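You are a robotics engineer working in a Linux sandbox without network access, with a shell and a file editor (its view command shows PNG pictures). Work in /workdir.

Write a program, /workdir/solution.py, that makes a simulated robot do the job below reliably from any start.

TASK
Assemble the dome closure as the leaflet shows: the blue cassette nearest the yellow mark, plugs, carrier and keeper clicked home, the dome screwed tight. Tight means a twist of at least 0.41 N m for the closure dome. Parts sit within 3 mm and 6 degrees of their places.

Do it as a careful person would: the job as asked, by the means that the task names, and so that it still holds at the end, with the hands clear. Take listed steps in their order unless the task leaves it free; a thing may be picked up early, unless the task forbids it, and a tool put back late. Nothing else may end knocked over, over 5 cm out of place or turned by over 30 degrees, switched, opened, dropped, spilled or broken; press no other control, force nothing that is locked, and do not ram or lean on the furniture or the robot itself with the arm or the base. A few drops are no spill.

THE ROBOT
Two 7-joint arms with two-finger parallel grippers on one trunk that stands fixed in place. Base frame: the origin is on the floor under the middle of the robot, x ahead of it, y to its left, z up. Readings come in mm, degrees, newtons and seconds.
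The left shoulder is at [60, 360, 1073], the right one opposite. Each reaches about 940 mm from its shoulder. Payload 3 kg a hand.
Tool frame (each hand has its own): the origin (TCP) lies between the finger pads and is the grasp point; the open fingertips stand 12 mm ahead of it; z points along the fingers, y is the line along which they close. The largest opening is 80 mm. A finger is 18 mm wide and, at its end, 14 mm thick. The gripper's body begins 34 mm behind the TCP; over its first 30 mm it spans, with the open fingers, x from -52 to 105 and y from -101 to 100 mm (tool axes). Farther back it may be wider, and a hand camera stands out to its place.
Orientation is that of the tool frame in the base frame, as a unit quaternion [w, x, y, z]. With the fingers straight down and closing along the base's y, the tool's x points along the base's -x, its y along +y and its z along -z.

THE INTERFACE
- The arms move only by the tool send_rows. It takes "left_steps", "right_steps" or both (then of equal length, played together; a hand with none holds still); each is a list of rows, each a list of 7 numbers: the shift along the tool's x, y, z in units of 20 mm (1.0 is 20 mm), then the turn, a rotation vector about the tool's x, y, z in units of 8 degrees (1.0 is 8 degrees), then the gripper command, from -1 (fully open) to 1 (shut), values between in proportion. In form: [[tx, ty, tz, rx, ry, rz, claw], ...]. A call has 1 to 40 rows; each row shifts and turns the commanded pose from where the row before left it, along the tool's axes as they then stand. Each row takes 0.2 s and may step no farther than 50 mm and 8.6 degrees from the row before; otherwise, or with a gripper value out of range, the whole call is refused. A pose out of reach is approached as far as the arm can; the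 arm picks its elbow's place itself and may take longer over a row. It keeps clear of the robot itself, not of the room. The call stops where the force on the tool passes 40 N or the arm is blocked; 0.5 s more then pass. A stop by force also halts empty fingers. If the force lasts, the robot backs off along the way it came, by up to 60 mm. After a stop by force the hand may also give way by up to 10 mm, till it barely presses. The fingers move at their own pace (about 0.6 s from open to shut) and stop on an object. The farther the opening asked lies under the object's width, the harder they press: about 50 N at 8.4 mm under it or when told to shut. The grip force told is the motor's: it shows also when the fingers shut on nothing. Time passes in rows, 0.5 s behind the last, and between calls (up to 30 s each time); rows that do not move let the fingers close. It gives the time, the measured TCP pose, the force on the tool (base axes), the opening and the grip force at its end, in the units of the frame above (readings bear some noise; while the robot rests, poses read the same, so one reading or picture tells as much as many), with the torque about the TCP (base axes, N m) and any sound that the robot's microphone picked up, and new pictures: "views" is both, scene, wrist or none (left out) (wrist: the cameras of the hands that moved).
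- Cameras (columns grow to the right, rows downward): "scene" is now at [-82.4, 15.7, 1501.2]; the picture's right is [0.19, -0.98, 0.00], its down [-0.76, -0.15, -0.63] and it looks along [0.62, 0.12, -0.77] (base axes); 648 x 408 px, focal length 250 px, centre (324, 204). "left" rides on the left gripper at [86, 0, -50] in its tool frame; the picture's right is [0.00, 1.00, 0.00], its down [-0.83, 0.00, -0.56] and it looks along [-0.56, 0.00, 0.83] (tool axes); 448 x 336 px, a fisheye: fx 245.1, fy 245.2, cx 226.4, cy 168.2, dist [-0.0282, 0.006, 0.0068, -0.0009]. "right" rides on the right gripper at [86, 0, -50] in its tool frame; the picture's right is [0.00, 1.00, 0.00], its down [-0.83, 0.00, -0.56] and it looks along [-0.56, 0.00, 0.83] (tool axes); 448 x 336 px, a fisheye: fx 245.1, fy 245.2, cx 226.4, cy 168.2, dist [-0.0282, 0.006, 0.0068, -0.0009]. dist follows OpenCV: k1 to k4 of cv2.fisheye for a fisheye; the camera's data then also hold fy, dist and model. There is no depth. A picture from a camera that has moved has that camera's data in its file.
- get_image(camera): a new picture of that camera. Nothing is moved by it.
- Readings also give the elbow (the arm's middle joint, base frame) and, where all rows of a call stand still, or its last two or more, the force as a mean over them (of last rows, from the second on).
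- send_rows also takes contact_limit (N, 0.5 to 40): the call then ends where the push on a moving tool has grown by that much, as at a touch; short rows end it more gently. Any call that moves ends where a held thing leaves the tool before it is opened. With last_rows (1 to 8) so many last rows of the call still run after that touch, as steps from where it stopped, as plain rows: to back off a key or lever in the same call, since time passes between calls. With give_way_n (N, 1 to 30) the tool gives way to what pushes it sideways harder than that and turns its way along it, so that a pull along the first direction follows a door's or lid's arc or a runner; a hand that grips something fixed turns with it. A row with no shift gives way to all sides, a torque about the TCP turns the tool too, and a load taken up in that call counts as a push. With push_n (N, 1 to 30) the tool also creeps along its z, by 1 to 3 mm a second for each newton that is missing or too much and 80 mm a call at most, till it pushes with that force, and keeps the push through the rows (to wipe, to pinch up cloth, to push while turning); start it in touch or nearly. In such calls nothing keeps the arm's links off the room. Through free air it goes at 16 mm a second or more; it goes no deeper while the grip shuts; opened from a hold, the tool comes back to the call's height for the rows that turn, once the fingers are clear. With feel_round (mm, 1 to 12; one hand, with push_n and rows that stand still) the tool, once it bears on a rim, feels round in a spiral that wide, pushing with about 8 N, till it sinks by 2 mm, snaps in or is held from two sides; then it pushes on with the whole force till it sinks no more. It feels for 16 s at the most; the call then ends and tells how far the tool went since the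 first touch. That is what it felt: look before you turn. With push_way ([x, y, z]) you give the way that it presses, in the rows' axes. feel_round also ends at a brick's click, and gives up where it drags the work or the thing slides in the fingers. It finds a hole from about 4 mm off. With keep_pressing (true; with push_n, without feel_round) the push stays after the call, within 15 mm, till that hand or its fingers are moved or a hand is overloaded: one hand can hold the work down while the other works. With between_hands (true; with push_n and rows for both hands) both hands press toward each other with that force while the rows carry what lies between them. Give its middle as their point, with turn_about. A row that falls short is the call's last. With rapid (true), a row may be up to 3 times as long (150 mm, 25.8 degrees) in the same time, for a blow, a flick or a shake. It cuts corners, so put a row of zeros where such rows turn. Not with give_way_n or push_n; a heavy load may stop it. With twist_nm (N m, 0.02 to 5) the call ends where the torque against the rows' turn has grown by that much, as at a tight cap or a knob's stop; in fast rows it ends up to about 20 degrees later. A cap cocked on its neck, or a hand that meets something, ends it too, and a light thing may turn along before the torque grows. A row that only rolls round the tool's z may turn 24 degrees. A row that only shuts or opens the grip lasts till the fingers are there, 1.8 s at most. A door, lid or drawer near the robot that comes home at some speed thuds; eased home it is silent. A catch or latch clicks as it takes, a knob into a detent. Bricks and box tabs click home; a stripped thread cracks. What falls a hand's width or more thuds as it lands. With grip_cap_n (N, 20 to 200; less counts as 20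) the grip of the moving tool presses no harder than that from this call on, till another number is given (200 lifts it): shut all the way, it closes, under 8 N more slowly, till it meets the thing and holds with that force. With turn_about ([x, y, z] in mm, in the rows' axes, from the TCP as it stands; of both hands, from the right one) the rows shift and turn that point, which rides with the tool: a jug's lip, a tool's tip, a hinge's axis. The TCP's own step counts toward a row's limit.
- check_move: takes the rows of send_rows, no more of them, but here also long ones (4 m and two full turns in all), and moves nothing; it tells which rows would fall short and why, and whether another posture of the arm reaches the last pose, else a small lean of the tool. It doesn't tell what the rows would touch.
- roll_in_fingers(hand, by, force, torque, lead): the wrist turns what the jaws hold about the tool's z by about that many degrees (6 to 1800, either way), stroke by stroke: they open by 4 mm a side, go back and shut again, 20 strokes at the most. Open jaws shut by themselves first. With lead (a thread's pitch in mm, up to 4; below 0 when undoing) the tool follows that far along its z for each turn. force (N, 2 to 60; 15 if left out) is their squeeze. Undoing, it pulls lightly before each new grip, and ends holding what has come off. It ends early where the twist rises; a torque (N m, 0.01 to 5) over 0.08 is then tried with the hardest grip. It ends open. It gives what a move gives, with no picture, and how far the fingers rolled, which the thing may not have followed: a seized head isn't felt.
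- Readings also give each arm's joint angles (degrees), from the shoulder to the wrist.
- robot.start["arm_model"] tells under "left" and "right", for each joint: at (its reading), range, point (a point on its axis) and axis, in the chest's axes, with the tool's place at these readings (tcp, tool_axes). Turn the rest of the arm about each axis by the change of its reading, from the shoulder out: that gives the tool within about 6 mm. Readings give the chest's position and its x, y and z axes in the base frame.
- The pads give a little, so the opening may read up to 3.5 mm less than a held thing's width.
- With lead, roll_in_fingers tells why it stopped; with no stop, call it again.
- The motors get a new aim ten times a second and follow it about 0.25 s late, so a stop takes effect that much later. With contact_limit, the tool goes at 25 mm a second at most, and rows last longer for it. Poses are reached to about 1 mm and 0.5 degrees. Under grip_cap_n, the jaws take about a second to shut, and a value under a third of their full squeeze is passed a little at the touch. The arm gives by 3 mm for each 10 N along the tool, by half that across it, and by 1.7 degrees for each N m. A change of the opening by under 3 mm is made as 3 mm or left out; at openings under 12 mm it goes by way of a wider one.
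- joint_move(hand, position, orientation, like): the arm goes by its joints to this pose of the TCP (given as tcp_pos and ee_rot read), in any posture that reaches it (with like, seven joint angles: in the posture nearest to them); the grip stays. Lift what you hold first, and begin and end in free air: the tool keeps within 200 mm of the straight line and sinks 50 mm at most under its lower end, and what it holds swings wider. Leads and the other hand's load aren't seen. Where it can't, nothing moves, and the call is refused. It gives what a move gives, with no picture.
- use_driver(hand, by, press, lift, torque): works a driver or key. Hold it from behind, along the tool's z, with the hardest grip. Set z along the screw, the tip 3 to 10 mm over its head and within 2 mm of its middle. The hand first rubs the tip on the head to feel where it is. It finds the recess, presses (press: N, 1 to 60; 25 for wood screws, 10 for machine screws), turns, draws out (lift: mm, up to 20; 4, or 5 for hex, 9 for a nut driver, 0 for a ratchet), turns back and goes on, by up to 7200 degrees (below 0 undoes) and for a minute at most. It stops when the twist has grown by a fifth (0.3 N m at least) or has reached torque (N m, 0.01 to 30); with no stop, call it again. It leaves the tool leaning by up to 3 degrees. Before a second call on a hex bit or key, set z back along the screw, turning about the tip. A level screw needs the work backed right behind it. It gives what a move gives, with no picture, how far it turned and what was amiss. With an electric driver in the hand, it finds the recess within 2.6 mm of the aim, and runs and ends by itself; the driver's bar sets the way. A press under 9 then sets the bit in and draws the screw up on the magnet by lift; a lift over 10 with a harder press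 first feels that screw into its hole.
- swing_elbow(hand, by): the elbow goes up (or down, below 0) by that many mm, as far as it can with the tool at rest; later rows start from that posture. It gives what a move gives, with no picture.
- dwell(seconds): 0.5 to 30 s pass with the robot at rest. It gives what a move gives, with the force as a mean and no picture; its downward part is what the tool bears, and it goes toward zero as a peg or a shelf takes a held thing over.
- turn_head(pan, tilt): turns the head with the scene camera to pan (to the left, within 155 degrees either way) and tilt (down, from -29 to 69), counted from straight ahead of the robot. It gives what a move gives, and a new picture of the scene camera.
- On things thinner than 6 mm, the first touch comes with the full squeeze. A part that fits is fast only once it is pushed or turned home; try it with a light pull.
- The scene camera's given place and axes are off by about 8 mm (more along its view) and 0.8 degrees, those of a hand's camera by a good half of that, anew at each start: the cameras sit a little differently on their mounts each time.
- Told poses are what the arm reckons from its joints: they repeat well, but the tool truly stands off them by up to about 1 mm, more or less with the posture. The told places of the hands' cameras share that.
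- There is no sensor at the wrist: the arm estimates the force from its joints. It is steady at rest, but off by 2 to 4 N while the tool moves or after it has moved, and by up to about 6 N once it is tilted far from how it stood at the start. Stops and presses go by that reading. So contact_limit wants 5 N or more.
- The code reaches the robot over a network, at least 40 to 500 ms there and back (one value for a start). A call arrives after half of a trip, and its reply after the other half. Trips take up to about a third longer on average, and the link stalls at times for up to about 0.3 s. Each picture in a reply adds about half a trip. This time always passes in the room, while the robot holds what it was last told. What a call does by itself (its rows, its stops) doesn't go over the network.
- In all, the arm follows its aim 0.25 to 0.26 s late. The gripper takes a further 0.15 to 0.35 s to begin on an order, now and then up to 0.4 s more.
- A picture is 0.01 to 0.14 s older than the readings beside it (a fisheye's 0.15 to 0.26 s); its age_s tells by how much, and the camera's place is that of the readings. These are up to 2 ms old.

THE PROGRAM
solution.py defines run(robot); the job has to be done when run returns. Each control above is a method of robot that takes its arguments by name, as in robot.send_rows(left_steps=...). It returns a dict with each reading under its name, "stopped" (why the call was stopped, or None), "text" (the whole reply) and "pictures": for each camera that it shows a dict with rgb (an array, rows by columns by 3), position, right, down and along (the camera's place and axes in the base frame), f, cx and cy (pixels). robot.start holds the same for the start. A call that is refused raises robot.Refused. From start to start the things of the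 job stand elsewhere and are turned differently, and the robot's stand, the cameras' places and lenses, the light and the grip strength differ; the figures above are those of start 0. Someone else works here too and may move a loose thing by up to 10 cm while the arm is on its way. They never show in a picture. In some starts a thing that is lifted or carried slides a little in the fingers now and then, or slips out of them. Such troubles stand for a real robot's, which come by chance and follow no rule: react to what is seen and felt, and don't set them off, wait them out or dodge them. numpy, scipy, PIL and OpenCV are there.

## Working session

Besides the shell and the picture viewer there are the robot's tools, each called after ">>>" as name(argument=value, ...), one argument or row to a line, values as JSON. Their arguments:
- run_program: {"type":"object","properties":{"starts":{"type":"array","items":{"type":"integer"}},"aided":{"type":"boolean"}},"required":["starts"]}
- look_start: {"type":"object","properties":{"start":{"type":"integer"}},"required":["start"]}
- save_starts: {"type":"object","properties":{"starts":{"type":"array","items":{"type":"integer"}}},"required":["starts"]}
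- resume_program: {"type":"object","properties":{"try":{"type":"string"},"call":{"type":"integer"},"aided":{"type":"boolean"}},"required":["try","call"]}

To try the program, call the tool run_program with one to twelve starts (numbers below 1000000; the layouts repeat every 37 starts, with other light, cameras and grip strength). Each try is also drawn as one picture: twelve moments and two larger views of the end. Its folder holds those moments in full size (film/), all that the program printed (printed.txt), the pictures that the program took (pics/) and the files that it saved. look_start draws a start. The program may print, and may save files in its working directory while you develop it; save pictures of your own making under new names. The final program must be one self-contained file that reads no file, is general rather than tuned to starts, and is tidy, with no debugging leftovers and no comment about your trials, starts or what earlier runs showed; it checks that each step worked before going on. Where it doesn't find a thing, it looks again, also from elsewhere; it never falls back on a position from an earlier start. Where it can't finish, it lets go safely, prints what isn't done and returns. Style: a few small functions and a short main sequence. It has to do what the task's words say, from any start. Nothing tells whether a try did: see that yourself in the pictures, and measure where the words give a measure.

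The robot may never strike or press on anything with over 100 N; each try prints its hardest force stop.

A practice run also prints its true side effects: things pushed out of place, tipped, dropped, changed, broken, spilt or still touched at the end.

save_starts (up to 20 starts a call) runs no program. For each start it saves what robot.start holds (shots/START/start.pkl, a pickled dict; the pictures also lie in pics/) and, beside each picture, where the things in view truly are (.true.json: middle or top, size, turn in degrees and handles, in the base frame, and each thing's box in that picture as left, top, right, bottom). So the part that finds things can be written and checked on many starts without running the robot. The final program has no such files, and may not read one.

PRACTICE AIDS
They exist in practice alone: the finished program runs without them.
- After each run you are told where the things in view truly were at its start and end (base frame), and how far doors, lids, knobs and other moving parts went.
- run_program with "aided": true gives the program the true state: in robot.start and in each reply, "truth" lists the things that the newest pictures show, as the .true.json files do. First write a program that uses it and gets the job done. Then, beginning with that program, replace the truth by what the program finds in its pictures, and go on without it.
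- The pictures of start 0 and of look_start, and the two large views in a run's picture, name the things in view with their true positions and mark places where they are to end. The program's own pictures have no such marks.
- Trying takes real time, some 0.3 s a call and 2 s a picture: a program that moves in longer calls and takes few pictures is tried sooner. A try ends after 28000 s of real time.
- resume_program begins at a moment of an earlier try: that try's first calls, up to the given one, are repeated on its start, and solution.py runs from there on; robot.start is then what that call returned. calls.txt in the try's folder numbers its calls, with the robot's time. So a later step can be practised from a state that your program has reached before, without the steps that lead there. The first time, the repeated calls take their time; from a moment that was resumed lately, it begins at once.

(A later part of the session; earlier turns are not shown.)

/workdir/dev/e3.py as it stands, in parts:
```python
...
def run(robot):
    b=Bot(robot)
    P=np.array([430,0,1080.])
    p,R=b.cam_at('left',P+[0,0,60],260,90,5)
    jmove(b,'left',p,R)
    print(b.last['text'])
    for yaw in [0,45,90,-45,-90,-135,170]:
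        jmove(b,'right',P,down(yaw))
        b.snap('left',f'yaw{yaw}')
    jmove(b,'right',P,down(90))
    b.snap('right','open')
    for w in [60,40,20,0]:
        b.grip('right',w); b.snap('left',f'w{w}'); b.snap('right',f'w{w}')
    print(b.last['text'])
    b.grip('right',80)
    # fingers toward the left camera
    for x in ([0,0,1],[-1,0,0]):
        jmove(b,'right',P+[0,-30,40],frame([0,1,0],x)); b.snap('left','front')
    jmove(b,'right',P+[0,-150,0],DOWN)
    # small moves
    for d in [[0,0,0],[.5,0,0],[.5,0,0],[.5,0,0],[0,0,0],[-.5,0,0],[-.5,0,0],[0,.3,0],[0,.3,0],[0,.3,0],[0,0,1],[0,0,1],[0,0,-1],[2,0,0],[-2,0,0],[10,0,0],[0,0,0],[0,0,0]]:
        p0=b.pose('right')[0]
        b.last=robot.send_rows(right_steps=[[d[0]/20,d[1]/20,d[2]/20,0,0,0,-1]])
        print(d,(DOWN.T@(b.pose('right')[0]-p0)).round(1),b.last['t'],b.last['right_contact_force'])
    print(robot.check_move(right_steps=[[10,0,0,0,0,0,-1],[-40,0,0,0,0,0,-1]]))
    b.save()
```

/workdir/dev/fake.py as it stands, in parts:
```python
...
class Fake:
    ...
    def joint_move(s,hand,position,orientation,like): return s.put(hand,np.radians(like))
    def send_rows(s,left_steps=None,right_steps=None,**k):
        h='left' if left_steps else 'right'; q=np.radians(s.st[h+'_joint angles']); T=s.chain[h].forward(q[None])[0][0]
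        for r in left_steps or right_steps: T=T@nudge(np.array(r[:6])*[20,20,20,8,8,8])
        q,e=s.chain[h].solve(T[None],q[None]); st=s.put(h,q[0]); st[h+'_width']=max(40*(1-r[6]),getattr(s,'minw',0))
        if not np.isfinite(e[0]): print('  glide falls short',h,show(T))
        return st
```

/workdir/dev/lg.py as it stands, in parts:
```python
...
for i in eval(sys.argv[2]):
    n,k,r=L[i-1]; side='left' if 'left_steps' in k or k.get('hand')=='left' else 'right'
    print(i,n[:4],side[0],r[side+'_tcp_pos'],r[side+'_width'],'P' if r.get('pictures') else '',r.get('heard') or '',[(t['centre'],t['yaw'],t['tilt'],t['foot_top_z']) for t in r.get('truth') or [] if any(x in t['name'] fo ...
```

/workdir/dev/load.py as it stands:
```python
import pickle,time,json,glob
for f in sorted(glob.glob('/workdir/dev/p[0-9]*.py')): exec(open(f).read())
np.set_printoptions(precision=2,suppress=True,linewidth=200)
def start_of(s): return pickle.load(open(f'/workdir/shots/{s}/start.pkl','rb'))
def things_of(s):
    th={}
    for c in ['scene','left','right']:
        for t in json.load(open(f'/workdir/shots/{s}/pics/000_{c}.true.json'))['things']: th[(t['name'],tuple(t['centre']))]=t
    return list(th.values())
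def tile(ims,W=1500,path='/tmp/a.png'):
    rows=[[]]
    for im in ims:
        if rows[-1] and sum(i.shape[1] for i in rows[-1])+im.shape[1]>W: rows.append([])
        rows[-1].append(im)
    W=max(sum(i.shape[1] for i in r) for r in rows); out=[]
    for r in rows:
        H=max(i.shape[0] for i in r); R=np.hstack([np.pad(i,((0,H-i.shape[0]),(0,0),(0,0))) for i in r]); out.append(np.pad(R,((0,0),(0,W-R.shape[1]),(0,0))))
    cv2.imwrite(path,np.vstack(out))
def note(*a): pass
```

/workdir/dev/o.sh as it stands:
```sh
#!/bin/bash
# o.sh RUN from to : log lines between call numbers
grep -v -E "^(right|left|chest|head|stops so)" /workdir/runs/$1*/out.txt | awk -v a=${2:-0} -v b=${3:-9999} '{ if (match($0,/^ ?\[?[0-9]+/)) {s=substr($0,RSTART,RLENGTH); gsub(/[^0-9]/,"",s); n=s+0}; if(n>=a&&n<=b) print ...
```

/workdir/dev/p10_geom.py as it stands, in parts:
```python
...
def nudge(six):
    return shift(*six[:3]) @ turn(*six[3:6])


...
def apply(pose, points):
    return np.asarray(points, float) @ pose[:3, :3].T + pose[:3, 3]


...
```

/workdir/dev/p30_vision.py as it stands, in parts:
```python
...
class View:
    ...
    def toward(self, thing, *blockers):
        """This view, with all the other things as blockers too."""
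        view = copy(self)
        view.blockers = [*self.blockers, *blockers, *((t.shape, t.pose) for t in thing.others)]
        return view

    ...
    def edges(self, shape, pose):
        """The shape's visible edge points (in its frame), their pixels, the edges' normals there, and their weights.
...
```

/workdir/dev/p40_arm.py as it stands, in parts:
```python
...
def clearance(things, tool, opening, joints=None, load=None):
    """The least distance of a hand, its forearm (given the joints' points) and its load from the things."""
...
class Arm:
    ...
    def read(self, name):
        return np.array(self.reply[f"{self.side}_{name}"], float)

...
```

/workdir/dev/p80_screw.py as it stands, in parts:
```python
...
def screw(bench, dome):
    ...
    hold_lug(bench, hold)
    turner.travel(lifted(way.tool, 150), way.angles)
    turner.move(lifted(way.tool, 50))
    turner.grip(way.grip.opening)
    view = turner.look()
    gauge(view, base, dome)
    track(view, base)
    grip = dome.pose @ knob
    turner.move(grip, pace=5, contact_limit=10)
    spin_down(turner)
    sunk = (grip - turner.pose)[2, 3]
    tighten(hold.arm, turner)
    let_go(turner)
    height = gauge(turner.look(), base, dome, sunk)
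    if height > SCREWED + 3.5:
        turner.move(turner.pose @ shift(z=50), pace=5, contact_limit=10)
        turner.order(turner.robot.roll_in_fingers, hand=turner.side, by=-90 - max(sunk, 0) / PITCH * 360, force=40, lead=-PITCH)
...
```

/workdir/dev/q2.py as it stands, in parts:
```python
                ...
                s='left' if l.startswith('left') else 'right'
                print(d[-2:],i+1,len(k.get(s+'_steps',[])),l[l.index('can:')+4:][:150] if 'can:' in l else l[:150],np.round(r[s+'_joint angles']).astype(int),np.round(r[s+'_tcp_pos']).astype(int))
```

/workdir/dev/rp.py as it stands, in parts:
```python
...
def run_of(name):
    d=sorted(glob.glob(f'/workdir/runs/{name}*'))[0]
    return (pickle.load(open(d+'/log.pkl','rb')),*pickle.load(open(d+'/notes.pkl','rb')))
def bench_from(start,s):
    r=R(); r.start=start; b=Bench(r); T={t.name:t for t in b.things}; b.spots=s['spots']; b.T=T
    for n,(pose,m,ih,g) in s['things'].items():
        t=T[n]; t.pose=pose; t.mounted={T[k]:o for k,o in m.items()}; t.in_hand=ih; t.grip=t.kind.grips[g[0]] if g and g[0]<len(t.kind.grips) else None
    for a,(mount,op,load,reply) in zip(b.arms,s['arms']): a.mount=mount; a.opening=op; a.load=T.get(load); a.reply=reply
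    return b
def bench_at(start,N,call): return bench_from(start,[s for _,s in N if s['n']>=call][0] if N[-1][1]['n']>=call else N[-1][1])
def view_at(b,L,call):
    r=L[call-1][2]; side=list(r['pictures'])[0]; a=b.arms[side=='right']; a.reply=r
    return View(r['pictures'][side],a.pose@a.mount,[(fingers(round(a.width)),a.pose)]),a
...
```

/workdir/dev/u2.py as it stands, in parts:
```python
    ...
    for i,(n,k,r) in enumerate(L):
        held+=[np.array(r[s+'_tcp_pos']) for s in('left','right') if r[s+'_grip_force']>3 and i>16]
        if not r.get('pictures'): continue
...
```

>>> run_program(
  starts=[38,41,43,47,48,49,50,51,52,54],
  aided=true,
)

```text
start 38: the program ran to its end; ended at 1229 s after 505 calls; force stops 0; side effects: none; picture: runs/031_start38/film.png
truly, at the start (base frame, mm): closure base middle [558.0, 102.0, 766.0], turned -46.0 degrees; blue splice cassette middle [487.0, 245.0, 788.0], turned -44.0 degrees; orange splice cassette middle [516.0, 276.0, 788.0], turned -44.0 degrees; green splice cassette middle [458.0, 215.0, 788.0], turned -44.0 degrees; sealing ring middle [667.0, -92.0, 744.0], turned -153.0 degrees; port plug middle [602.0, 178.0, 748.0], turned 149.0 degrees; port plug middle [596.0, 327.0, 748.0], turned 129.0 degrees; cassette carrier middle [364.0, 257.0, 755.0], turned 71.0 degrees; cassette keeper middle [431.0, 4.0, 747.0], turned -89.0 degrees; closure dome middle [778.0, 40.0, 787.0], turned 52.0 degrees; slotted stand middle [487.0, 245.0, 753.0], turned -44.0 degrees; leaflet middle [815.0, 330.0, 873.0], turned -40.0 degrees
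truly, at the end (base frame, mm): closure base middle [560.0, 101.0, 766.0], turned -47.0 degrees; sealing ring middle [560.0, 101.0, 768.0], turned -92.0 degrees; closure dome middle [560.0, 101.0, 844.0], turned -56.0 degrees
second plug: stopped in row 5 (left hand): the force on the tool changed by as much as was asked; the commande
carrier: it found no way there; nothing moved; trying again
dome: the dome doesn't go in; trying again
The closure is assembled and its dome is tight.

start 41: the program ran to its end; ended at 1349 s after 567 calls; force stops 0; side effects: none; picture: runs/031_start41/film.png
truly, at the start (base frame, mm): closure base middle [500.0, -16.0, 766.0], turned -106.0 degrees; blue splice cassette middle [490.0, 218.0, 788.0], turned -91.0 degrees; orange splice cassette middle [532.0, 217.0, 788.0], turned -91.0 degrees; green splice cassette middle [448.0, 219.0, 788.0], turned -91.0 degrees; sealing ring middle [372.0, -237.0, 744.0], turned -18.0 degrees; port plug middle [626.0, 85.0, 748.0], turned -126.0 degrees; port plug middle [288.0, -18.0, 748.0], turned -92.0 degrees; cassette carrier middle [304.0, -91.0, 755.0], turned 12.0 degrees; cassette keeper middle [361.0, 191.0, 747.0], turned 126.0 degrees; closure dome middle [546.0, -228.0, 787.0], turned 96.0 degrees; slotted stand middle [490.0, 218.0, 753.0], turned -91.0 degrees; leaflet middle [798.0, -80.0, 873.0], turned -91.0 degrees
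truly, at the end (base frame, mm): closure base middle [502.0, -17.0, 766.0], turned -106.0 degrees; sealing ring middle [502.0, -17.0, 768.0], turned -76.0 degrees; closure dome middle [502.0, -17.0, 844.0], turned 68.0 degrees
first plug: stopped in row 5 (right hand): the held thing left the tool; the commanded pose is now the measure
carrier: stopped in row 11 (left hand): the held thing left the tool; the commanded pose is now the measured o
carrier: the carrier isn't where it was; trying again
carrier: stopped in row 13 (right hand): the held thing left the tool; the commanded pose is now the measured
dome: stopped in row 5 (left hand): the held thing left the tool; the commanded pose is now the measured one;
The closure is assembled and its dome is tight.

start 43: the program ran to its end; ended at 1206 s after 484 calls; force stops 0; side effects: none; picture: runs/031_start43/film.png
truly, at the start (base frame, mm): closure base middle [688.0, 65.0, 766.0], turned -48.0 degrees; blue splice cassette middle [512.0, 178.0, 788.0], turned -82.0 degrees; orange splice cassette middle [554.0, 184.0, 788.0], turned -82.0 degrees; green splice cassette middle [470.0, 173.0, 788.0], turned -82.0 degrees; sealing ring middle [671.0, -173.0, 744.0], turned -5.0 degrees; port plug middle [410.0, 132.0, 748.0], turned 98.0 degrees; port plug middle [902.0, -143.0, 748.0], turned 61.0 degrees; cassette carrier middle [580.0, -102.0, 755.0], turned 140.0 degrees; cassette keeper middle [538.0, 30.0, 747.0], turned 18.0 degrees; closure dome middle [866.0, -26.0, 787.0], turned -134.0 degrees; slotted stand middle [512.0, 178.0, 753.0], turned -82.0 degrees
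truly, at the end (base frame, mm): closure base middle [692.0, 68.0, 766.0], turned -49.0 degrees; sealing ring middle [693.0, 68.0, 768.0], turned 33.0 degrees; closure dome middle [692.0, 68.0, 844.0], turned 40.0 degrees
second plug: the second plug isn't seen in the fingers as it was taken; trying again
dome: stopped in row 3 (left hand): the force on the tool changed by as much as was asked; the commanded pose
dome: stopped in row 3 (left hand): the force on the tool changed by as much as was asked; the commanded pose
dome: stopped in row 3 (left hand): the force on the tool changed by as much as was asked; the commanded pose
dome: stopped in row 3 (left hand): the force on the tool changed by as much as was asked; the commanded pose
dome: the base isn't where it was; trying again
The closure is assembled and its dome is tight.

start 47: the program ran to its end; ended at 1227 s after 442 calls; force stops 0; side effects: none; picture: runs/031_start47/film.png
truly, at the start (base frame, mm): closure base middle [589.0, 157.0, 766.0], turned 29.0 degrees; blue splice cassette middle [529.0, 331.0, 788.0], turned -59.0 degrees; orange splice cassette middle [565.0, 353.0, 788.0], turned -59.0 degrees; green splice cassette middle [493.0, 309.0, 788.0], turned -59.0 degrees; sealing ring middle [782.0, -104.0, 744.0], turned 156.0 degrees; port plug middle [640.0, 316.0, 748.0], turned -45.0 degrees; port plug middle [743.0, 199.0, 748.0], turned -119.0 degrees; cassette carrier middle [735.0, 314.0, 755.0], turned 162.0 degrees; cassette keeper middle [665.0, 2.0, 747.0], turned 67.0 degrees; closure dome middle [856.0, 103.0, 787.0], turned -94.0 degrees; slotted stand middle [529.0, 331.0, 753.0], turned -59.0 degrees; leaflet middle [846.0, 446.0, 873.0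], turned -53.0 degrees
truly, at the end (base frame, mm): closure base middle [593.0, 152.0, 766.0], turned 29.0 degrees; sealing ring middle [592.0, 152.0, 768.0], turned 96.0 degrees; closure dome middle [593.0, 152.0, 844.0], turned 109.0 degrees
carrier: it found no way there; nothing moved; trying again
The closure is assembled and its dome is tight.

start 48: the program ran to its end; ended at 999 s after 381 calls; force stops 0; side effects: none; picture: runs/031_start48/film.png
truly, at the start (base frame, mm): closure base middle [676.0, 60.0, 766.0], turned -44.0 degrees; blue splice cassette middle [459.0, 166.0, 788.0], turned -34.0 degrees; orange splice cassette middle [483.0, 201.0, 788.0], turned -34.0 degrees; green splice cassette middle [435.0, 132.0, 788.0], turned -34.0 degrees; sealing ring middle [652.0, -188.0, 744.0], turned 125.0 degrees; port plug middle [671.0, 234.0, 748.0], turned -125.0 degrees; port plug middle [656.0, -68.0, 748.0], turned 45.0 degrees; cassette carrier middle [510.0, -25.0, 755.0], turned 100.0 degrees; cassette keeper middle [571.0, -115.0, 747.0], turned 42.0 degrees; closure dome middle [898.0, -59.0, 787.0], turned -101.0 degrees; slotted stand middle [459.0, 166.0, 753.0], turned -34.0 degrees; leaflet middle [825.0, 344.0, 873.0], turned -49.0 degrees
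truly, at the end (base frame, mm): closure base middle [680.0, 64.0, 766.0], turned -45.0 degrees; sealing ring middle [680.0, 64.0, 768.0], turned -176.0 degrees; closure dome middle [680.0, 64.0, 844.0], turned 47.0 degrees
The closure is assembled and its dome is tight.

start 49: the program ran to its end; ended at 976 s after 391 calls; force stops 0; side effects: none; picture: runs/031_start49/film.png
truly, at the start (base frame, mm): closure base middle [677.0, -1.0, 766.0], turned -136.0 degrees; blue splice cassette middle [559.0, 199.0, 788.0], turned -83.0 degrees; orange splice cassette middle [601.0, 204.0, 788.0], turned -83.0 degrees; green splice cassette middle [517.0, 195.0, 788.0], turned -83.0 degrees; sealing ring middle [566.0, -158.0, 744.0], turned 17.0 degrees; port plug middle [668.0, 133.0, 748.0], turned -59.0 degrees; port plug middle [460.0, 86.0, 748.0], turned 81.0 degrees; cassette carrier middle [755.0, 134.0, 755.0], turned 107.0 degrees; cassette keeper middle [513.0, 8.0, 747.0], turned -105.0 degrees; closure dome middle [791.0, -232.0, 787.0], turned 117.0 degrees; slotted stand middle [559.0, 199.0, 753.0], turned -83.0 degrees; leaflet middle [826.0, 296.0, 873.0], turned -43.0 degrees
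truly, at the end (base frame, mm): closure base middle [672.0, 5.0, 766.0], turned -138.0 degrees; sealing ring middle [672.0, 4.0, 768.0], turned 34.0 degrees; closure dome middle [672.0, 5.0, 844.0], turned -72.0 degrees
The closure is assembled and its dome is tight.

start 50: the program ran to its end; ended at 1075 s after 471 calls; force stops 0; side effects: none; picture: runs/031_start50/film.png
truly, at the start (base frame, mm): closure base middle [568.0, 50.0, 766.0], turned -27.0 degrees; blue splice cassette middle [447.0, 183.0, 788.0], turned -38.0 degrees; orange splice cassette middle [473.0, 216.0, 788.0], turned -38.0 degrees; green splice cassette middle [421.0, 150.0, 788.0], turned -38.0 degrees; sealing ring middle [700.0, -81.0, 744.0], turned -30.0 degrees; port plug middle [621.0, 215.0, 748.0], turned 21.0 degrees; port plug middle [591.0, -159.0, 748.0], turned -151.0 degrees; cassette carrier middle [515.0, 359.0, 755.0], turned 147.0 degrees; cassette keeper middle [326.0, 101.0, 747.0], turned 155.0 degrees; closure dome middle [839.0, -1.0, 787.0], turned -134.0 degrees; slotted stand middle [447.0, 183.0, 753.0], turned -38.0 degrees; leaflet middle [766.0, 382.0, 873.0], turned -53.0 degrees
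truly, at the end (base frame, mm): closure base middle [529.0, -19.0, 766.0], turned 1.0 degrees; sealing ring middle [530.0, -18.0, 768.0], turned 66.0 degrees; closure dome middle [529.0, -19.0, 844.0], turned -71.0 degrees
carrier: it found no way there; nothing moved; trying again
dome: the dome doesn't come to a stop; trying again
dome: the dome doesn't come to a stop; trying again
The closure is assembled and its dome is tight.

start 51: the program ran to its end; ended at 998 s after 360 calls; force stops 0; side effects: none; picture: runs/031_start51/film.png
truly, at the start (base frame, mm): closure base middle [708.0, 138.0, 766.0], turned 164.0 degrees; blue splice cassette middle [569.0, 254.0, 788.0], turned -60.0 degrees; orange splice cassette middle [605.0, 275.0, 788.0], turned -60.0 degrees; green splice cassette middle [532.0, 233.0, 788.0], turned -60.0 degrees; sealing ring middle [709.0, -142.0, 744.0], turned -151.0 degrees; port plug middle [510.0, 140.0, 748.0], turned -19.0 degrees; port plug middle [642.0, -25.0, 748.0], turned 26.0 degrees; cassette carrier middle [561.0, 56.0, 755.0], turned -19.0 degrees; cassette keeper middle [609.0, -92.0, 747.0], turned 37.0 degrees; closure dome middle [876.0, -19.0, 787.0], turned -165.0 degrees; slotted stand middle [569.0, 254.0, 753.0], turned -60.0 degrees; leaflet middle [960.0, 264.0, 873.0], turned -50.0 degrees
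truly, at the end (base frame, mm): closure base middle [570.0, 1.0, 766.0], turned 180.0 degrees; sealing ring middle [569.0, 1.0, 768.0], turned -62.0 degrees; closure dome middle [570.0, 1.0, 844.0], turned -100.0 degrees
The closure is assembled and its dome is tight.

start 52: the program ran to its end; ended at 544 s after 216 calls; force stops 7, the hardest at 40 N; side effects: dc frame is still touched; picture: runs/031_start52/film.png
truly, at the start (base frame, mm): closure base middle [763.0, 75.0, 766.0], turned 141.0 degrees; blue splice cassette middle [625.0, 196.0, 788.0], turned -57.0 degrees; orange splice cassette middle [660.0, 219.0, 788.0], turned -57.0 degrees; green splice cassette middle [590.0, 173.0, 788.0], turned -57.0 degrees; sealing ring middle [827.0, -245.0, 744.0], turned -40.0 degrees; port plug middle [476.0, -74.0, 748.0], turned -38.0 degrees; port plug middle [563.0, -127.0, 748.0], turned 72.0 degrees; cassette carrier middle [449.0, 114.0, 755.0], turned 129.0 degrees; cassette keeper middle [735.0, -125.0, 747.0], turned 114.0 degrees; closure dome middle [923.0, -81.0, 787.0], turned 73.0 degrees; slotted stand middle [625.0, 196.0, 753.0], turned -57.0 degrees
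truly, at the end (base frame, mm): closure base middle [762.0, 73.0, 766.0], turned 141.0 degrees; blue splice cassette middle [625.0, 196.0, 788.0], turned -57.0 degrees; orange splice cassette middle [660.0, 219.0, 788.0], turned -57.0 degrees; green splice cassette middle [590.0, 173.0, 788.0], turned -57.0 degrees; sealing ring middle [763.0, 73.0, 768.0], turned 10.0 degrees; port plug middle [781.0, 95.0, 795.0], turned -130.0 degrees; port plug middle [744.0, 51.0, 795.0], turned -98.0 degrees; cassette carrier middle [514.0, 0.0, 773.0], turned -90.0 degrees; cassette keeper middle [735.0, -125.0, 747.0], turned 114.0 degrees; closure dome middle [923.0, -81.0, 787.0], turned 73.0 degrees; slotted stand middle [625.0, 196.0, 753.0], turned -57.0 degrees
ring: stopped in row 5 (right hand): the held thing left the tool; the commanded pose is now the measured one;
carrier: the carrier meets nothing at its seat; trying again
carrier: stopped in row 1 (right hand): the force on the tool changed by as much as was asked; the commanded p
carrier: stopped in row 2 (right hand): the force on the tool changed by as much as was asked; the commanded p
carrier: stopped in row 2 (right hand): the force on the tool passed its limit at 40 N (the readings are from
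carrier: stopped in row 2 (right hand): the force on the tool passed its limit at 40 N (the readings are from
carrier: stopped in row 2 (right hand): the force on the tool passed its limit at 40 N (the readings are from
carrier: stopped in row 2 (right hand): the force on the tool changed by as much as was asked; the commanded p
carrier: stopped in row 2 (right hand): the force on the tool passed its limit at 40 N (the readings are from
carrier: stopped in row 2 (right hand): the force on the tool changed by as much as was asked; the commanded p
carrier: stopped in row 2 (right hand): the force on the tool passed its limit at 40 N (the readings are from
carrier: stopped in row 2 (right hand): the force on the tool passed its limit at 40 N (the readings are from
carrier: stopped in row 2 (right hand): the force on the tool changed by as much as was asked; the commanded p
carrier: stopped in row 2 (right hand): the force on the tool changed by as much as was asked; the commanded p
carrier: stopped in row 2 (right hand): the force on the tool changed by as much as was asked; the commanded p
Stopped: the carrier keeps failing. Not done: the carrier isn't set in, the green cassette isn't set in, the o

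start 54: the program ran to its end; ended at 974 s after 379 calls; force stops 0; side effects: none; picture: runs/031_start54/film.png
truly, at the start (base frame, mm): closure base middle [648.0, 24.0, 766.0], turned -100.0 degrees; blue splice cassette middle [594.0, 208.0, 788.0], turned -58.0 degrees; orange splice cassette middle [630.0, 231.0, 788.0], turned -58.0 degrees; green splice cassette middle [558.0, 186.0, 788.0], turned -58.0 degrees; sealing ring middle [627.0, -267.0, 744.0], turned 139.0 degrees; port plug middle [786.0, -48.0, 748.0], turned 24.0 degrees; port plug middle [768.0, -105.0, 748.0], turned 116.0 degrees; cassette carrier middle [587.0, -132.0, 755.0], turned 68.0 degrees; cassette keeper middle [523.0, 43.0, 747.0], turned 37.0 degrees; closure dome middle [806.0, -210.0, 787.0], turned 176.0 degrees; slotted stand middle [594.0, 208.0, 753.0], turned -58.0 degrees
truly, at the end (base frame, mm): closure base middle [648.0, 23.0, 766.0], turned -100.0 degrees; sealing ring middle [648.0, 23.0, 768.0], turned 160.0 degrees; closure dome middle [648.0, 23.0, 844.0], turned -65.0 degrees
The closure is assembled and its dome is tight.
```

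```bash
cd /workdir/dev; ./o.sh 031_start52 150 205 230 | grep -v loose | head -50
```

```text
 156 carrier found q0.66 n317 [0.5 0.3 -0.1 0. 0.7 0. ] E[1. -0. -0.]
 156 PLAN carrier right [0] 1.4 direct
 160 carrier tracked q0.61 n336 [-0.1 -0.1 -0.1 0. -0.3 0. ] E[0. 0. -0.]
 163 carrier tracked q0.68 n298 [0. -0.5 -0.1 -0. -0.1 0. ] E[0. -0. -0.]
 166 carrier held q0.68 n298 [0.1 0.2 0.1 -0.2 0. 0. ] E[1. -1. -0.]
 170 carrier held q0.24 n298 [0.1 0.1 0.1 -0.1 0.1 0.1] E[-20. -27. -3.]
 170 base tracked q0.56 n662 [-2.4 -3.1 -0.1 0. 0. -0.2] E[0. -1. -1.]
 172 carrier held q0.25 n288 [0.1 0.1 0. -0.1 0.2 0. ] E[-19. -27. -3.]
 172 base tracked q0.56 n587 [0.2 -0. -0. 0. -0. 0. ] E[0. -1. -1.]
carrier: the carrier meets nothing at its seat; trying again
[174] TROUBLE [300.7 459.5 1130.3] F[-2. -1. -1.] w79.7 
[174] TROUBLE [761.8 70. 832.6] F[1. -3. -1.] w57.8 
carrier: stopped in row 1 (right hand): touch by as much as was asked; the commanded pose now lies on the row's line, as far along as the tool got; trying again
[177] TROUBLE [300.7 459.5 1130.3] F[-2. -1. -1.] w79.7 
[177] TROUBLE [487.1 -1.4 802.7] F[-1. -2. 0.] w56.9 touch 
carrier: stopped in row 2 (right hand): touch by as much as was asked; the commanded pose now lies on the row's line, as far along as the tool got; trying again
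[180] TROUBLE [300.7 459.5 1130.3] F[-2. -1. -1.] w79.7 
[180] TROUBLE [487. 0.3 802.5] F[-1. -0. 1.] w56.9 touch 
carrier: stopped in row 2 (right hand): the force on the tool passed its limit at 40 N (the readings are from after the stop); the commanded pose is now the measured one; trying again
[183] TROUBLE [300.7 459.5 1130.3] F[-2. -1. -1.] w79.7 
[183] TROUBLE [487. -0.2 803. ] F[-0. -1. -2.] w56.9 the force on the tool passed i
carrier: stopped in row 2 (right hand): the force on the tool passed its limit at 40 N (the readings are from after the stop); the commanded pose is now the measured one; trying again
[186] TROUBLE [300.7 459.5 1130.3] F[-2. -1. -1.] w79.7 
[186] TROUBLE [487.4 -0.2 802.6] F[-1. -0. -1.] w56.9 the force on the tool passed i
carrier: stopped in row 2 (right hand): the force on the tool passed its limit at 40 N (the readings are from after the stop); the commanded pose is now the measured one; trying again
[189] TROUBLE [300.7 459.5 1130.3] F[-2. -1. -1.] w79.7 
[189] TROUBLE [487.6 -0.2 802.6] F[-1. -1. 0.] w56.9 the force on the tool passed i
carrier: stopped in row 2 (right hand): touch by as much as was asked; the commanded pose now lies on the row's line, as far along as the tool got; trying again
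[192] TROUBLE [300.7 459.5 1130.3] F[-2. -1. -1.] w79.7 
[192] TROUBLE [487.1 0.4 802.5] F[-0. -3. -1.] w56.9 touch 
carrier: stopped in row 2 (right hand): the force on the tool passed its limit at 40 N (the readings are from after the stop); the commanded pose is now the measured one; trying again
[195] TROUBLE [300.7 459.5 1130.3] F[-2. -1. -1.] w79.7 
[195] TROUBLE [487.8 0.1 802.6] F[-0. -0. -0.] w56.9 the force on the tool passed i
carrier: stopped in row 2 (right hand): touch by as much as was asked; the commanded pose now lies on the row's line, as far along as the tool got; trying again
[198] TROUBLE [300.7 459.5 1130.3] F[-2. -1. -1.] w79.7 
[198] TROUBLE [486.9 -0.2 802.6] F[-2. -1. 0.] w56.9 touch 
carrier: stopped in row 2 (right hand): the force on the tool passed its limit at 40 N (the readings are from after the stop); the commanded pose is now the measured one; trying again
[201] TROUBLE [300.7 459.5 1130.3] F[-2. -1. -1.] w79.7 
[201] TROUBLE [487.7 0.2 802.6] F[-0. -1. -1.] w56.9 the force on the tool passed i
carrier: stopped in row 2 (right hand): the force on the tool passed its limit at 40 N (the readings are from after the stop); the commanded pose is now the measured one; trying again
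[204] TROUBLE [300.7 459.5 1130.3] F[-2. -1. -1.] w79.7 
[204] TROUBLE [487.7 -0.1 802.6] F[-0. -1. 0.] w56.9 the force on the tool passed i
carrier: stopped in row 2 (right hand): touch by as much as was asked; the commanded pose now lies on the row's line, as far along as the tool got; trying again
```

```bash
cd /workdir/dev; grep -h -B1 -A1 SWING ../runs/031*/out.txt | grep -v -E "^\[" | sed -E 's/ +/ /g; s/\[ /[/g' | cut -c1-520
```

```text
 211 carrier loose q0.74 n298 [0.2 0. -0. -0.2 -0.4 -0. ] E[-1. 1. 0.]
 212 SWING left [549.7 60.1 895.1 146.5 62. 8.7] [559.1 103.7 895. 141.5 57.3 -58.7] ['left hand out of reach, approached as far as the arm can: row 18 (row 18: joint 3, 6 at its end (1 is at the shoulder); short by 4.0 mm and 5.0 degrees)']
carrier: it found no way there; nothing moved; trying again
--
 215 SWING left [543.6 41.8 902.6 135.2 37.4 39.2] [525.9 -40. 800.3 -166.3 0. -68.9] ['left hand out of reach, approached as far as the arm can: row 9 (row 9: joint 3, 6 at its end (1 is at the shoulder); short by 3.0 mm and 4.0 degrees)']
 227 base found q0.56 n875 [2.5 3. -0.3 0. -0.1 0.2] E[-1. -0. -0.]
--
 243 carrier loose q0.71 n298 [0.2 0.1 0. -0.3 -0. 0.2] E[-0. -0. 0.]
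 245 SWING right [535.4 19.5 851.3 -98.7 59.5 -39.9] [558.9 104.3 883. -51.5 126.7 21.3] ['right hand out of reach, approached as far as the arm can: row 3 (row 3: joint 3, 5 at its end (1 is at the shoulder); short by 13.0 mm and 2.0 degrees)']
 250 carrier held q0.68 n298 [0. 0. -0. -0. -0.1 0.2] E[-0. -0. 1.]
--
 210 PLAN carrier right [0] 1.4 direct
 211 SWING right [307.1 -251. 926.9 -56.8 -128.4 -71.4] [310.3 -136.4 806.6 -111.9 -91.7 -46.4] ['right hand out of reach, approached as far as the arm can: row 17 (row 17: joint 4 at its end (1 is at the shoulder); short by 4.0 mm and 1.0 degrees)']
 216 carrier tracked q0.02 n300 [-0. -0. 0. -0. -0. 0.] E[-26. 59. 0.]
--
 218 SWING right [301.8 -262.6 940.8 -65.2 -124.7 -71.8] [300. -460. 1130. 0. 180. 0.] ['right hand out of reach, approached as far as the arm can: row 9 (row 9: joint 5, 6 at its end (1 is at the shoulder); short by 20.0 mm and 6.0 degrees)']
 225 base found q0.61 n845 [-0.3 0.1 -0. -0. -0. -0.1] E[1. -0. 0.]
--
 198 carrier loose q0.62 n298 [-0.2 0.2 0.4 -0.2 -0.3 0.1] E[-0. -0. 0.]
 199 SWING right [660.9 67.1 874.6 -106.7 55.9 -44.8] [591.9 151.9 895.5 -127.4 76. 52.7] ['right hand out of reach, approached as far as the arm can: row 17 (row 17: joint 3, 5 at its end (1 is at the shoulder); short by 6.0 mm and 6.0 degrees)']
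carrier: it found no way there; nothing moved; trying again
--
 167 carrier loose q0.67 n298 [0.1 0. 0.2 0.1 0.4 -0.1] E[-0. -0. 0.]
 168 SWING right [469.4 20.6 845.3 -114. 57.3 -34.9] [568.1 47.8 896.1 -72.8 118.1 30.2] ['right hand out of reach, approached as far as the arm can: row 17 (row 17: joint 3, 5 at its end (1 is at the shoulder); short by 6.0 mm and 5.0 degrees)']
carrier: it found no way there; nothing moved; trying again
```

```bash
cd /workdir/dev; export OMP_NUM_THREADS=1; cat > pv.py <<'E'
# pv.py RUN calls... : pictures with the believed things drawn in
exec(open('/workdir/dev/rp.py').read())
L,start,N=run_of(sys.argv[1]); ims=[]
for c in map(int,sys.argv[2:]):
    b=bench_at(start,N,c); v,a=view_at(b,L,c); im=cv2.resize(v.lens['rgb'][...,::-1].copy(),None,fx=1.5,fy=1.5,interpolation=cv2.INTER_CUBIC); im=(255*(im/255.)**0.75).astype(np.uint8)
    for t in b.things:
        if t.pose is not None and t is not b.leaflet:
            for p in v.toward(t).edges(t.shape,t.pose)[1][::2]: cv2.circle(im,tuple(np.int32((p+.5)*1.5)),0,(0,255,0),-1)
    im=im[::-1,::-1].copy(); cv2.putText(im,str(c),(5,20),0,.7,(0,0,255),2); ims.append(im)
tile(ims,1400)
E
cat > cl.py <<'E'
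# cl.py RUN from to : calls
exec(open('/workdir/dev/rp.py').read())
L,start,N=run_of(sys.argv[1])
for c in range(int(sys.argv[2]),int(sys.argv[3])+1):
    n,k,r=L[c-1]; s='left' if 'left_steps' in k else 'right' if 'right_steps' in k else k.get('hand','left')
    T=np.eye(4); T[:3,:3]=Rotation.from_quat(np.roll(r[s+'_ee_rot'],-1)).as_matrix()
    print(c,n[:5],s[0],len(k.get(s+'_steps',[])),np.int32(r[s+'_tcp_pos']),'z',T[:3,2].round(1),'F',np.int32(r[s+'_contact_force']),'w',r[s+'_width'],{a:b for a,b in k.items() if a in('contact_limit','push_n','by')} or '',(r['stopped'] or '')[:70].replace('stopped in ',''),r.get('heard') or '', np.int32(r[s+'_joint angles']) if len(sys.argv)>4 else '')
E
python cl.py 031_start52 164 177 j | sed -E 's/ +/ /g'; ./o.sh 031_start52 166 172 | grep loose; python pv.py 031_start52 166 170
```

```text
164 send_ r 1 [487 0 756] z [ 0.7 0. -0.7] F [ 0 -1 -1] w 58.0 [ 44 34 -1 124 -115 31 -26]
165 send_ r 5 [488 0 802] z [ 0.7 0. -0.7] F [-1 -1 -2] w 58.0 [ 44 27 -1 127 -110 30 -32]
166 send_ r 1 [487 0 801] z [ 0.7 0. -0.7] F [-1 -1 -2] w 58.0 [ 44 27 -1 127 -110 30 -32]
167 send_ r 32 [763 72 893] z [ 0.4 0.5 -0.7] F [ 0 -1 -1] w 58.3 [ 8 55 28 85 -5 3 -28]
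168 send_ r 2 [763 73 866] z [ 0.4 0.5 -0.7] F [ 0 -3 -1] w 58.0 {'contact_limit': 12} [ 9 58 28 83 -5 1 -29]
169 send_ r 1 [763 72 865] z [ 0.4 0.5 -0.7] F [ 0 -2 -1] w 58.0 {'contact_limit': 8} [ 9 58 28 83 -5 1 -29]
170 send_ r 1 [763 72 865] z [ 0.4 0.5 -0.7] F [ 0 -2 -1] w 58.0 [ 9 58 28 83 -5 1 -29]
171 send_ r 4 [761 70 853] z [ 0.4 0.5 -0.7] F [ 1 0 -2] w 58.0 {'contact_limit': 8} [ 8 60 28 83 -5 0 -29]
172 send_ r 1 [761 70 853] z [ 0.4 0.5 -0.7] F [ 1 0 -1] w 57.8 [ 8 60 28 83 -5 0 -29]
173 send_ r 1 [760 70 851] z [ 0.4 0.5 -0.7] F [ 1 -1 -1] w 57.8 [ 8 60 28 83 -5 0 -29]
174 send_ r 6 [761 70 832] z [ 0.4 0.5 -0.7] F [ 0 -2 -1] w 57.8 {'contact_limit': 6} [ 9 62 28 82 -6 0 -30]
175 send_ r 6 [761 69 861] z [ 0.4 0.5 -0.7] F [ 0 -1 -2] w 57.8 [ 8 59 28 84 -5 0 -29]
176 send_ r 28 [488 0 803] z [ 0.7 0. -0.7] F [1 0 2] w 56.9 [ 50 27 -7 127 -110 28 -31]
177 send_ r 1 [487 -1 802] z [ 0.7 0. -0.7] F [ 0 -1 0] w 56.9 {'contact_limit': 12} row 1 (right hand): the force on the tool changed by as muc [ 50 27 -7 127 -109 28 -32]
 166 carrier loose q0.69 n298 [0.1 0.2 0.1 -0.2 -0.1 0.1] E[1. -1. -0.]
 170 carrier loose q0.28 n298 [4.3 -0. 4.1 -0. 1.2 -0. ] E[-20. -27. -9.]
 172 carrier loose q0.29 n289 [-5.3 0.2 -1.1 -0. -2.6 -0. ] E[-17. -24. 2.]
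```

View /tmp/a.png

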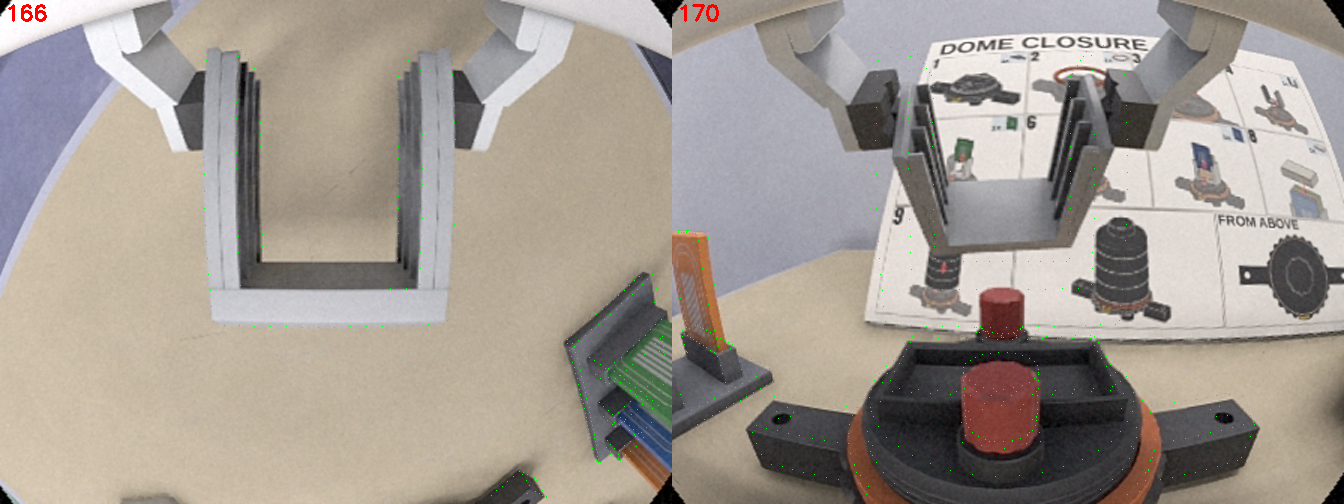

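```bash
cd /workdir/dev; export OMP_NUM_THREADS=1; cat > u7.py <<'E'
exec(open('/workdir/dev/rp.py').read())
L,start,N=run_of(sys.argv[1]); c=int(sys.argv[2])
b=bench_from(start,[s for _,s in N if s['n']<c][-1]); n,k,r=L[c-1]; s='left' if 'left_steps' in k else 'right'; a=b.arms[s=='right']; a.reply=L[c-2][2]
print([l[:300] for l in r['text'].split('\n') if not l.startswith(('left_','right_','chest','head','truth'))], 'dt',r['t']-L[c-2][2]['t'])
P=a.pose
for i,row in enumerate(k[s+'_steps']):
    P=P@nudge(np.multiply(row[:6],[20,20,20,8,8,8]))
    if i%2==0: print(i,np.int32(P[:3,3]),P[:3,2].round(1),round(clearance(b.things,P,a.width,None,a.load)),a.load and round(apply(P@a.load.in_hand,a.load.shape.skin)[:,2].min()),[round(np.linalg.norm(row[:3])*20),round(np.linalg.norm(row[3:6])*8)])
print(np.degrees([a.chain.low,a.chain.high]).round())
E
python u7.py 031_start52 167
```

```text
['t: 443.6', "right joints allow a turn about the tool's z of: [190.0, -220.0]"] dt 8.200000000000045
0 [487   0 804] [ 0.7  0.  -0.7] 40 787 [2, 0]
2 [497   2 806] [ 0.7 -0.  -0.7] 40 787 [10, 5]
4 [516   7 810] [ 0.6 -0.1 -0.8] 40 786 [10, 5]
6 [535  12 815] [ 0.6 -0.1 -0.8] 40 784 [10, 5]
8 [554  17 819] [ 0.5 -0.1 -0.9] 40 783 [10, 5]
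10 [573  22 824] [ 0.4 -0.1 -0.9] 40 781 [10, 5]
12 [592  27 828] [ 0.4 -0.  -0.9] 40 780 [10, 5]
14 [611  33 832] [ 0.3  0.  -0.9] 40 779 [10, 5]
16 [630  38 837] [ 0.3  0.1 -0.9] 40 780 [10, 5]
18 [649  43 841] [ 0.3  0.2 -0.9] 40 781 [10, 5]
20 [668  48 846] [ 0.3  0.3 -0.9] 28 783 [10, 5]
22 [687  53 880] [ 0.3  0.3 -0.9] 29 817 [10, 5]
24 [706  58 885] [ 0.3  0.4 -0.9] 26 821 [10, 5]
26 [725  63 889] [ 0.3  0.5 -0.8] 28 827 [10, 5]
28 [744  68 894] [ 0.4  0.5 -0.8] 33 834 [10, 5]
30 [763  73 894] [ 0.4  0.5 -0.7] 33 838 [10, 5]
[[-164.  -99. -164.   20. -164.  -33. -209.]
 [ 164.   99.  164.  174.  164.  179.  119.]]
```

```bash
cd /workdir/dev; export OMP_NUM_THREADS=1; for a in "031_start47 194 202" "031_start50 163 171" "031_start38 208 216" "031_start38 241 249" "031_start41 210 219"; do echo $a; python cl.py $a j | sed -E 's/ +/ /g; s/\[ /[/g; s/F \[[^]]*\]//; s/send_//' | awk '$3>2 || $2=="joint"' | cut -c1-150; done; python u7.py 031_start47 199 | head -1
```

```text
031_start47 194 202
194  r 5 [745 -39 757] z [0.7 0. -0.7]  w 75.6 {'contact_limit': 12} [-128 -65 140 86 -61 -6 -72]
197  r 5 [745 -39 802] z [0.7 0. -0.7]  w 58.0 [-130 -57 144 91 -62 -3 -77]
199  r 29 [660 67 874] z [0.8 0.4 -0.4]  w 58.0 [-129 -40 163 96 -163 20 80]
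200  r 3 [660 66 943] z [0.8 0.4 -0.4]  w 58.0 [-126 -34 160 97 -162 13 78]
201  r 6 [660 66 972] z [0.8 0.4 -0.4]  w 58.0 [-125 -32 158 96 -161 10 77]
202  r 32 [746 -39 802] z [0.7 0. -0.7]  w 58.0 [-125 -76 127 55 -141 -25 22]
031_start50 163 171
163  r 6 [406 0 756] z [0.7 0. -0.7]  w 76.0 {'contact_limit': 12} [-75 -49 127 128 -109 4 0]
166  r 5 [405 0 802] z [0.7 0. -0.7]  w 58.0 [-67 -47 117 132 -101 0 -11]
168  r 38 [469 20 845] z [0.7 0.4 -0.6]  w 58.0 [-118 -21 163 132 -163 28 84]
169  r 3 [469 19 915] z [0.7 0.4 -0.6]  w 58.0 [-105 -13 149 132 -162 19 81]
170  r 6 [470 19 943] z [0.7 0.4 -0.6]  w 58.0 [-103 -9 146 132 -159 16 76]
171  r 27 [405 0 803] z [0.7 0. -0.7]  w 58.0 [-63 -57 113 125 -123 -9 18]
031_start38 208 216
210  l 5 [527 -38 801] z [0.7 0. -0.7]  w 58.1 [-83 -56 121 122 -54 -6 -59]
212  l 27 [549 60 895] z [0.2 -0.3 -0.9]  w 58.1 [-142 -32 164 100 -146 -32 44]
213  l 3 [548 59 900] z [0.2 -0.3 -0.9]  w 58.1 [-142 -31 163 100 -146 -33 45]
214  l 6 [547 60 906] z [0.2 -0.3 -0.9]  w 58.1 [-141 -30 163 101 -146 -32 44]
215  l 32 [543 41 902] z [0.6 -0.4 -0.7]  w 58.1 [-132 -22 163 143 -10 -32 -103]
216  l 3 [542 42 972] z [0.6 -0.4 -0.7]  w 58.1 [-122 -11 151 145 -17 -22 -98]
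031_start38 241 249
242  r 5 [525 -39 802] z [0.7 0. -0.7]  w 58.1 [-96 -43 131 119 -124 3 -4]
244  r 40 [536 13 856] z [0.8 0.4 -0.4]  w 58.1 [-122 -25 163 128 -164 37 88]
245  r 4 [535 19 851] z [0.8 0.4 -0.4]  w 58.1 [-122 -27 163 128 -163 42 90]
246  r 3 [535 19 921] z [0.8 0.4 -0.4]  w 58.1 [-109 -18 150 129 -163 33 90]
247 joint r 0 [559 104 952] z [0.5 0.5 -0.7]  w 58.1 [69 27 -20 109 101 1 -90]
248  r 6 [559 104 868] z [0.5 0.5 -0.7]  w 58.1 {'contact_limit': 12} [74 39 -28 104 128 8 -110]
031_start41 210 219
211  r 26 [307 -251 926] z [0. 0.8 -0.5]  w 79.7 [-73 -61 71 173 90 117 -19]
212  r 3 [306 -251 997] z [0. 0.8 -0.5]  w 79.7 [-69 -68 54 172 81 124 -10]
213 joint r 0 [309 -136 876] z [0.1 0.7 -0.7]  w 79.7 [53 -12 -17 169 114 28 27]
214  r 6 [310 -136 792] z [0.1 0.7 -0.7]  w 79.7 {'contact_limit': 12} [51 9 -17 163 127 42 10]
217  r 4 [304 -171 827] z [0.1 0.7 -0.7]  w 75.8 [48 -2 -20 169 117 37 14]
218  r 22 [301 -262 940] z [0.1 0.8 -0.5]  w 75.8 [78 -66 -93 153 163 -32 -121]
219  r 3 [301 -262 944] z [0.1 0.8 -0.5]  w 75.8 [77 -66 -92 154 164 -32 -121]
['t: 556.3', 'right hand out of reach, approached as far as the arm can: row 17 (row 17: joint 3, 5 at its end (1 is at the shoulder); short by 6.0 mm and 6.0 degrees)', "right joints allow a turn about the tool's z of: [30.0, -290.0]"] dt 5.5
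```

```bash
cd /workdir/dev; export OMP_NUM_THREADS=1; cat > u8.py <<'E'
exec(open('/workdir/dev/rp.py').read())
for d in sorted(glob.glob('/workdir/runs/'+sys.argv[1]+'*')):
    L,start,N=run_of(d.split('/')[-1]); prev=start; k0=0
    for c,(n,k,r) in enumerate(L,1):
        for s in('left','right'):
            a,b=np.array(prev[s+'_joint angles']),np.array(r[s+'_joint angles'])
            if abs(a[2])<100<=abs(b[2]) and k0<3:
                k0+=1; T=Rotation.from_quat(np.roll(r[s+'_ee_rot'],-1)).as_matrix()
                print(d[-2:],c,s[0],np.int32(prev[s+'_tcp_pos']),np.int32(a),'->',np.int32(r[s+'_tcp_pos']),T[:,2].round(1),np.int32(b))
        prev=r
E
python u8.py 031 | sed -E 's/ +/ /g; s/\[ /[/g'; python - <<'E'
import pickle
L=pickle.load(open('/workdir/runs/031_start47/log.pkl','rb'))
for s in('left','right'):
    print(s,[[int(x) for x in r[s+'_joint angles']] for n,k,r in L if s+'_steps' in k and abs(r[s+'_tcp_pos'][0]-300)<3 and abs(r[s+'_tcp_pos'][2]-1130)<3][::2])
E
```

```text
38 202 l [300 459 1130] [-35 -58 9 155 8 81 -31] -> [490 -40 807] [0.7 0. -0.7] [-76 -54 119 127 -54 -6 -58]
38 234 r [300 -460 1130] [-24 -56 1 155 1 81 -24] -> [491 -40 808] [0.7 -0. -0.7] [-90 -40 128 125 -121 5 -5]
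38 339 r [435 23 939] [111 21 -66 127 27 47 -48] -> [301 -459 1131] [-0. -0. -1.] [116 65 -151 153 25 89 -51]
41 457 l [300 460 1129] [-40 -58 12 155 11 82 -35] -> [436 -240 834] [0.7 0.1 -0.7] [-75 -56 132 99 -14 27 -85]
41 472 l [364 68 919] [-43 40 76 131 -4 67 -122] -> [299 460 1129] [-0. -0. -1.] [-142 77 142 152 -36 100 21]
43 239 l [521 160 939] [-56 20 80 134 -29 45 -15] -> [302 462 1130] [0. 0. -1.] [-137 80 141 151 -39 103 24]
43 290 l [692 67 917] [-19 55 61 87 -50 68 3] -> [300 461 1129] [0. -0. -1.] [-134 83 140 151 -41 105 27]
47 189 r [300 -459 1130] [-36 -58 10 155 8 81 -31] -> [710 -40 807] [0.7 0. -0.7] [-119 -57 134 98 -64 -8 -69]
48 346 l [300 459 1130] [-58 -64 25 154 22 87 -48] -> [681 63 1077] [-0. -0. -1.] [-112 -38 121 80 33 79 -66]
50 158 r [299 -459 1130] [-23 -57 0 155 0 81 -23] -> [373 -1 808] [0.7 0. -0.7] [-61 -42 115 138 -94 3 -16]
50 400 r [299 -460 1130] [-30 -57 6 155 5 81 -28] -> [475 95 865] [0.3 -0.1 -0.9] [-74 -47 122 114 32 38 59]
51 320 r [570 1 1074] [-81 -43 97 97 44 79 -67] -> [569 1 974] [-0. -0. -1.] [-87 -39 113 105 40 63 -65]
left [[-8, -58, -10, 155, -9, 82, -12], [-8, -57, -10, 155, -9, 82, -12], [-9, -57, -9, 155, -8, 81, -13], [-17, -57, -4, 155, -3, 81, -18], [-16, -57, -4, 155, -3, 81, -18], [-26, -56, 2, 155, 2, 81, -25], [-21, -56, -1, 155, 0, 81, -21], [-39, -58, 12, 155, 10, 82, -34], [-12, -57, -7, 155, -6, 81, -15]]
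right [[1, -60, -17, 155, -14, 83, -6], [1, -60, -17, 155, -14, 83, -6], [-4, -58, -13, 155, -11, 82, -9], [-12, -57, -7, 155, -6, 81, -15], [-36, -58, 10, 155, 8, 82, -32], [-3, -58, -13, 155, -12, 83, -8], [-6, -58, -11, 155, -9, 82, -11], [4, -60, -19, 155, -16, 84, -3], [-35, -57, 9, 155, 8, 81, -31]]
```

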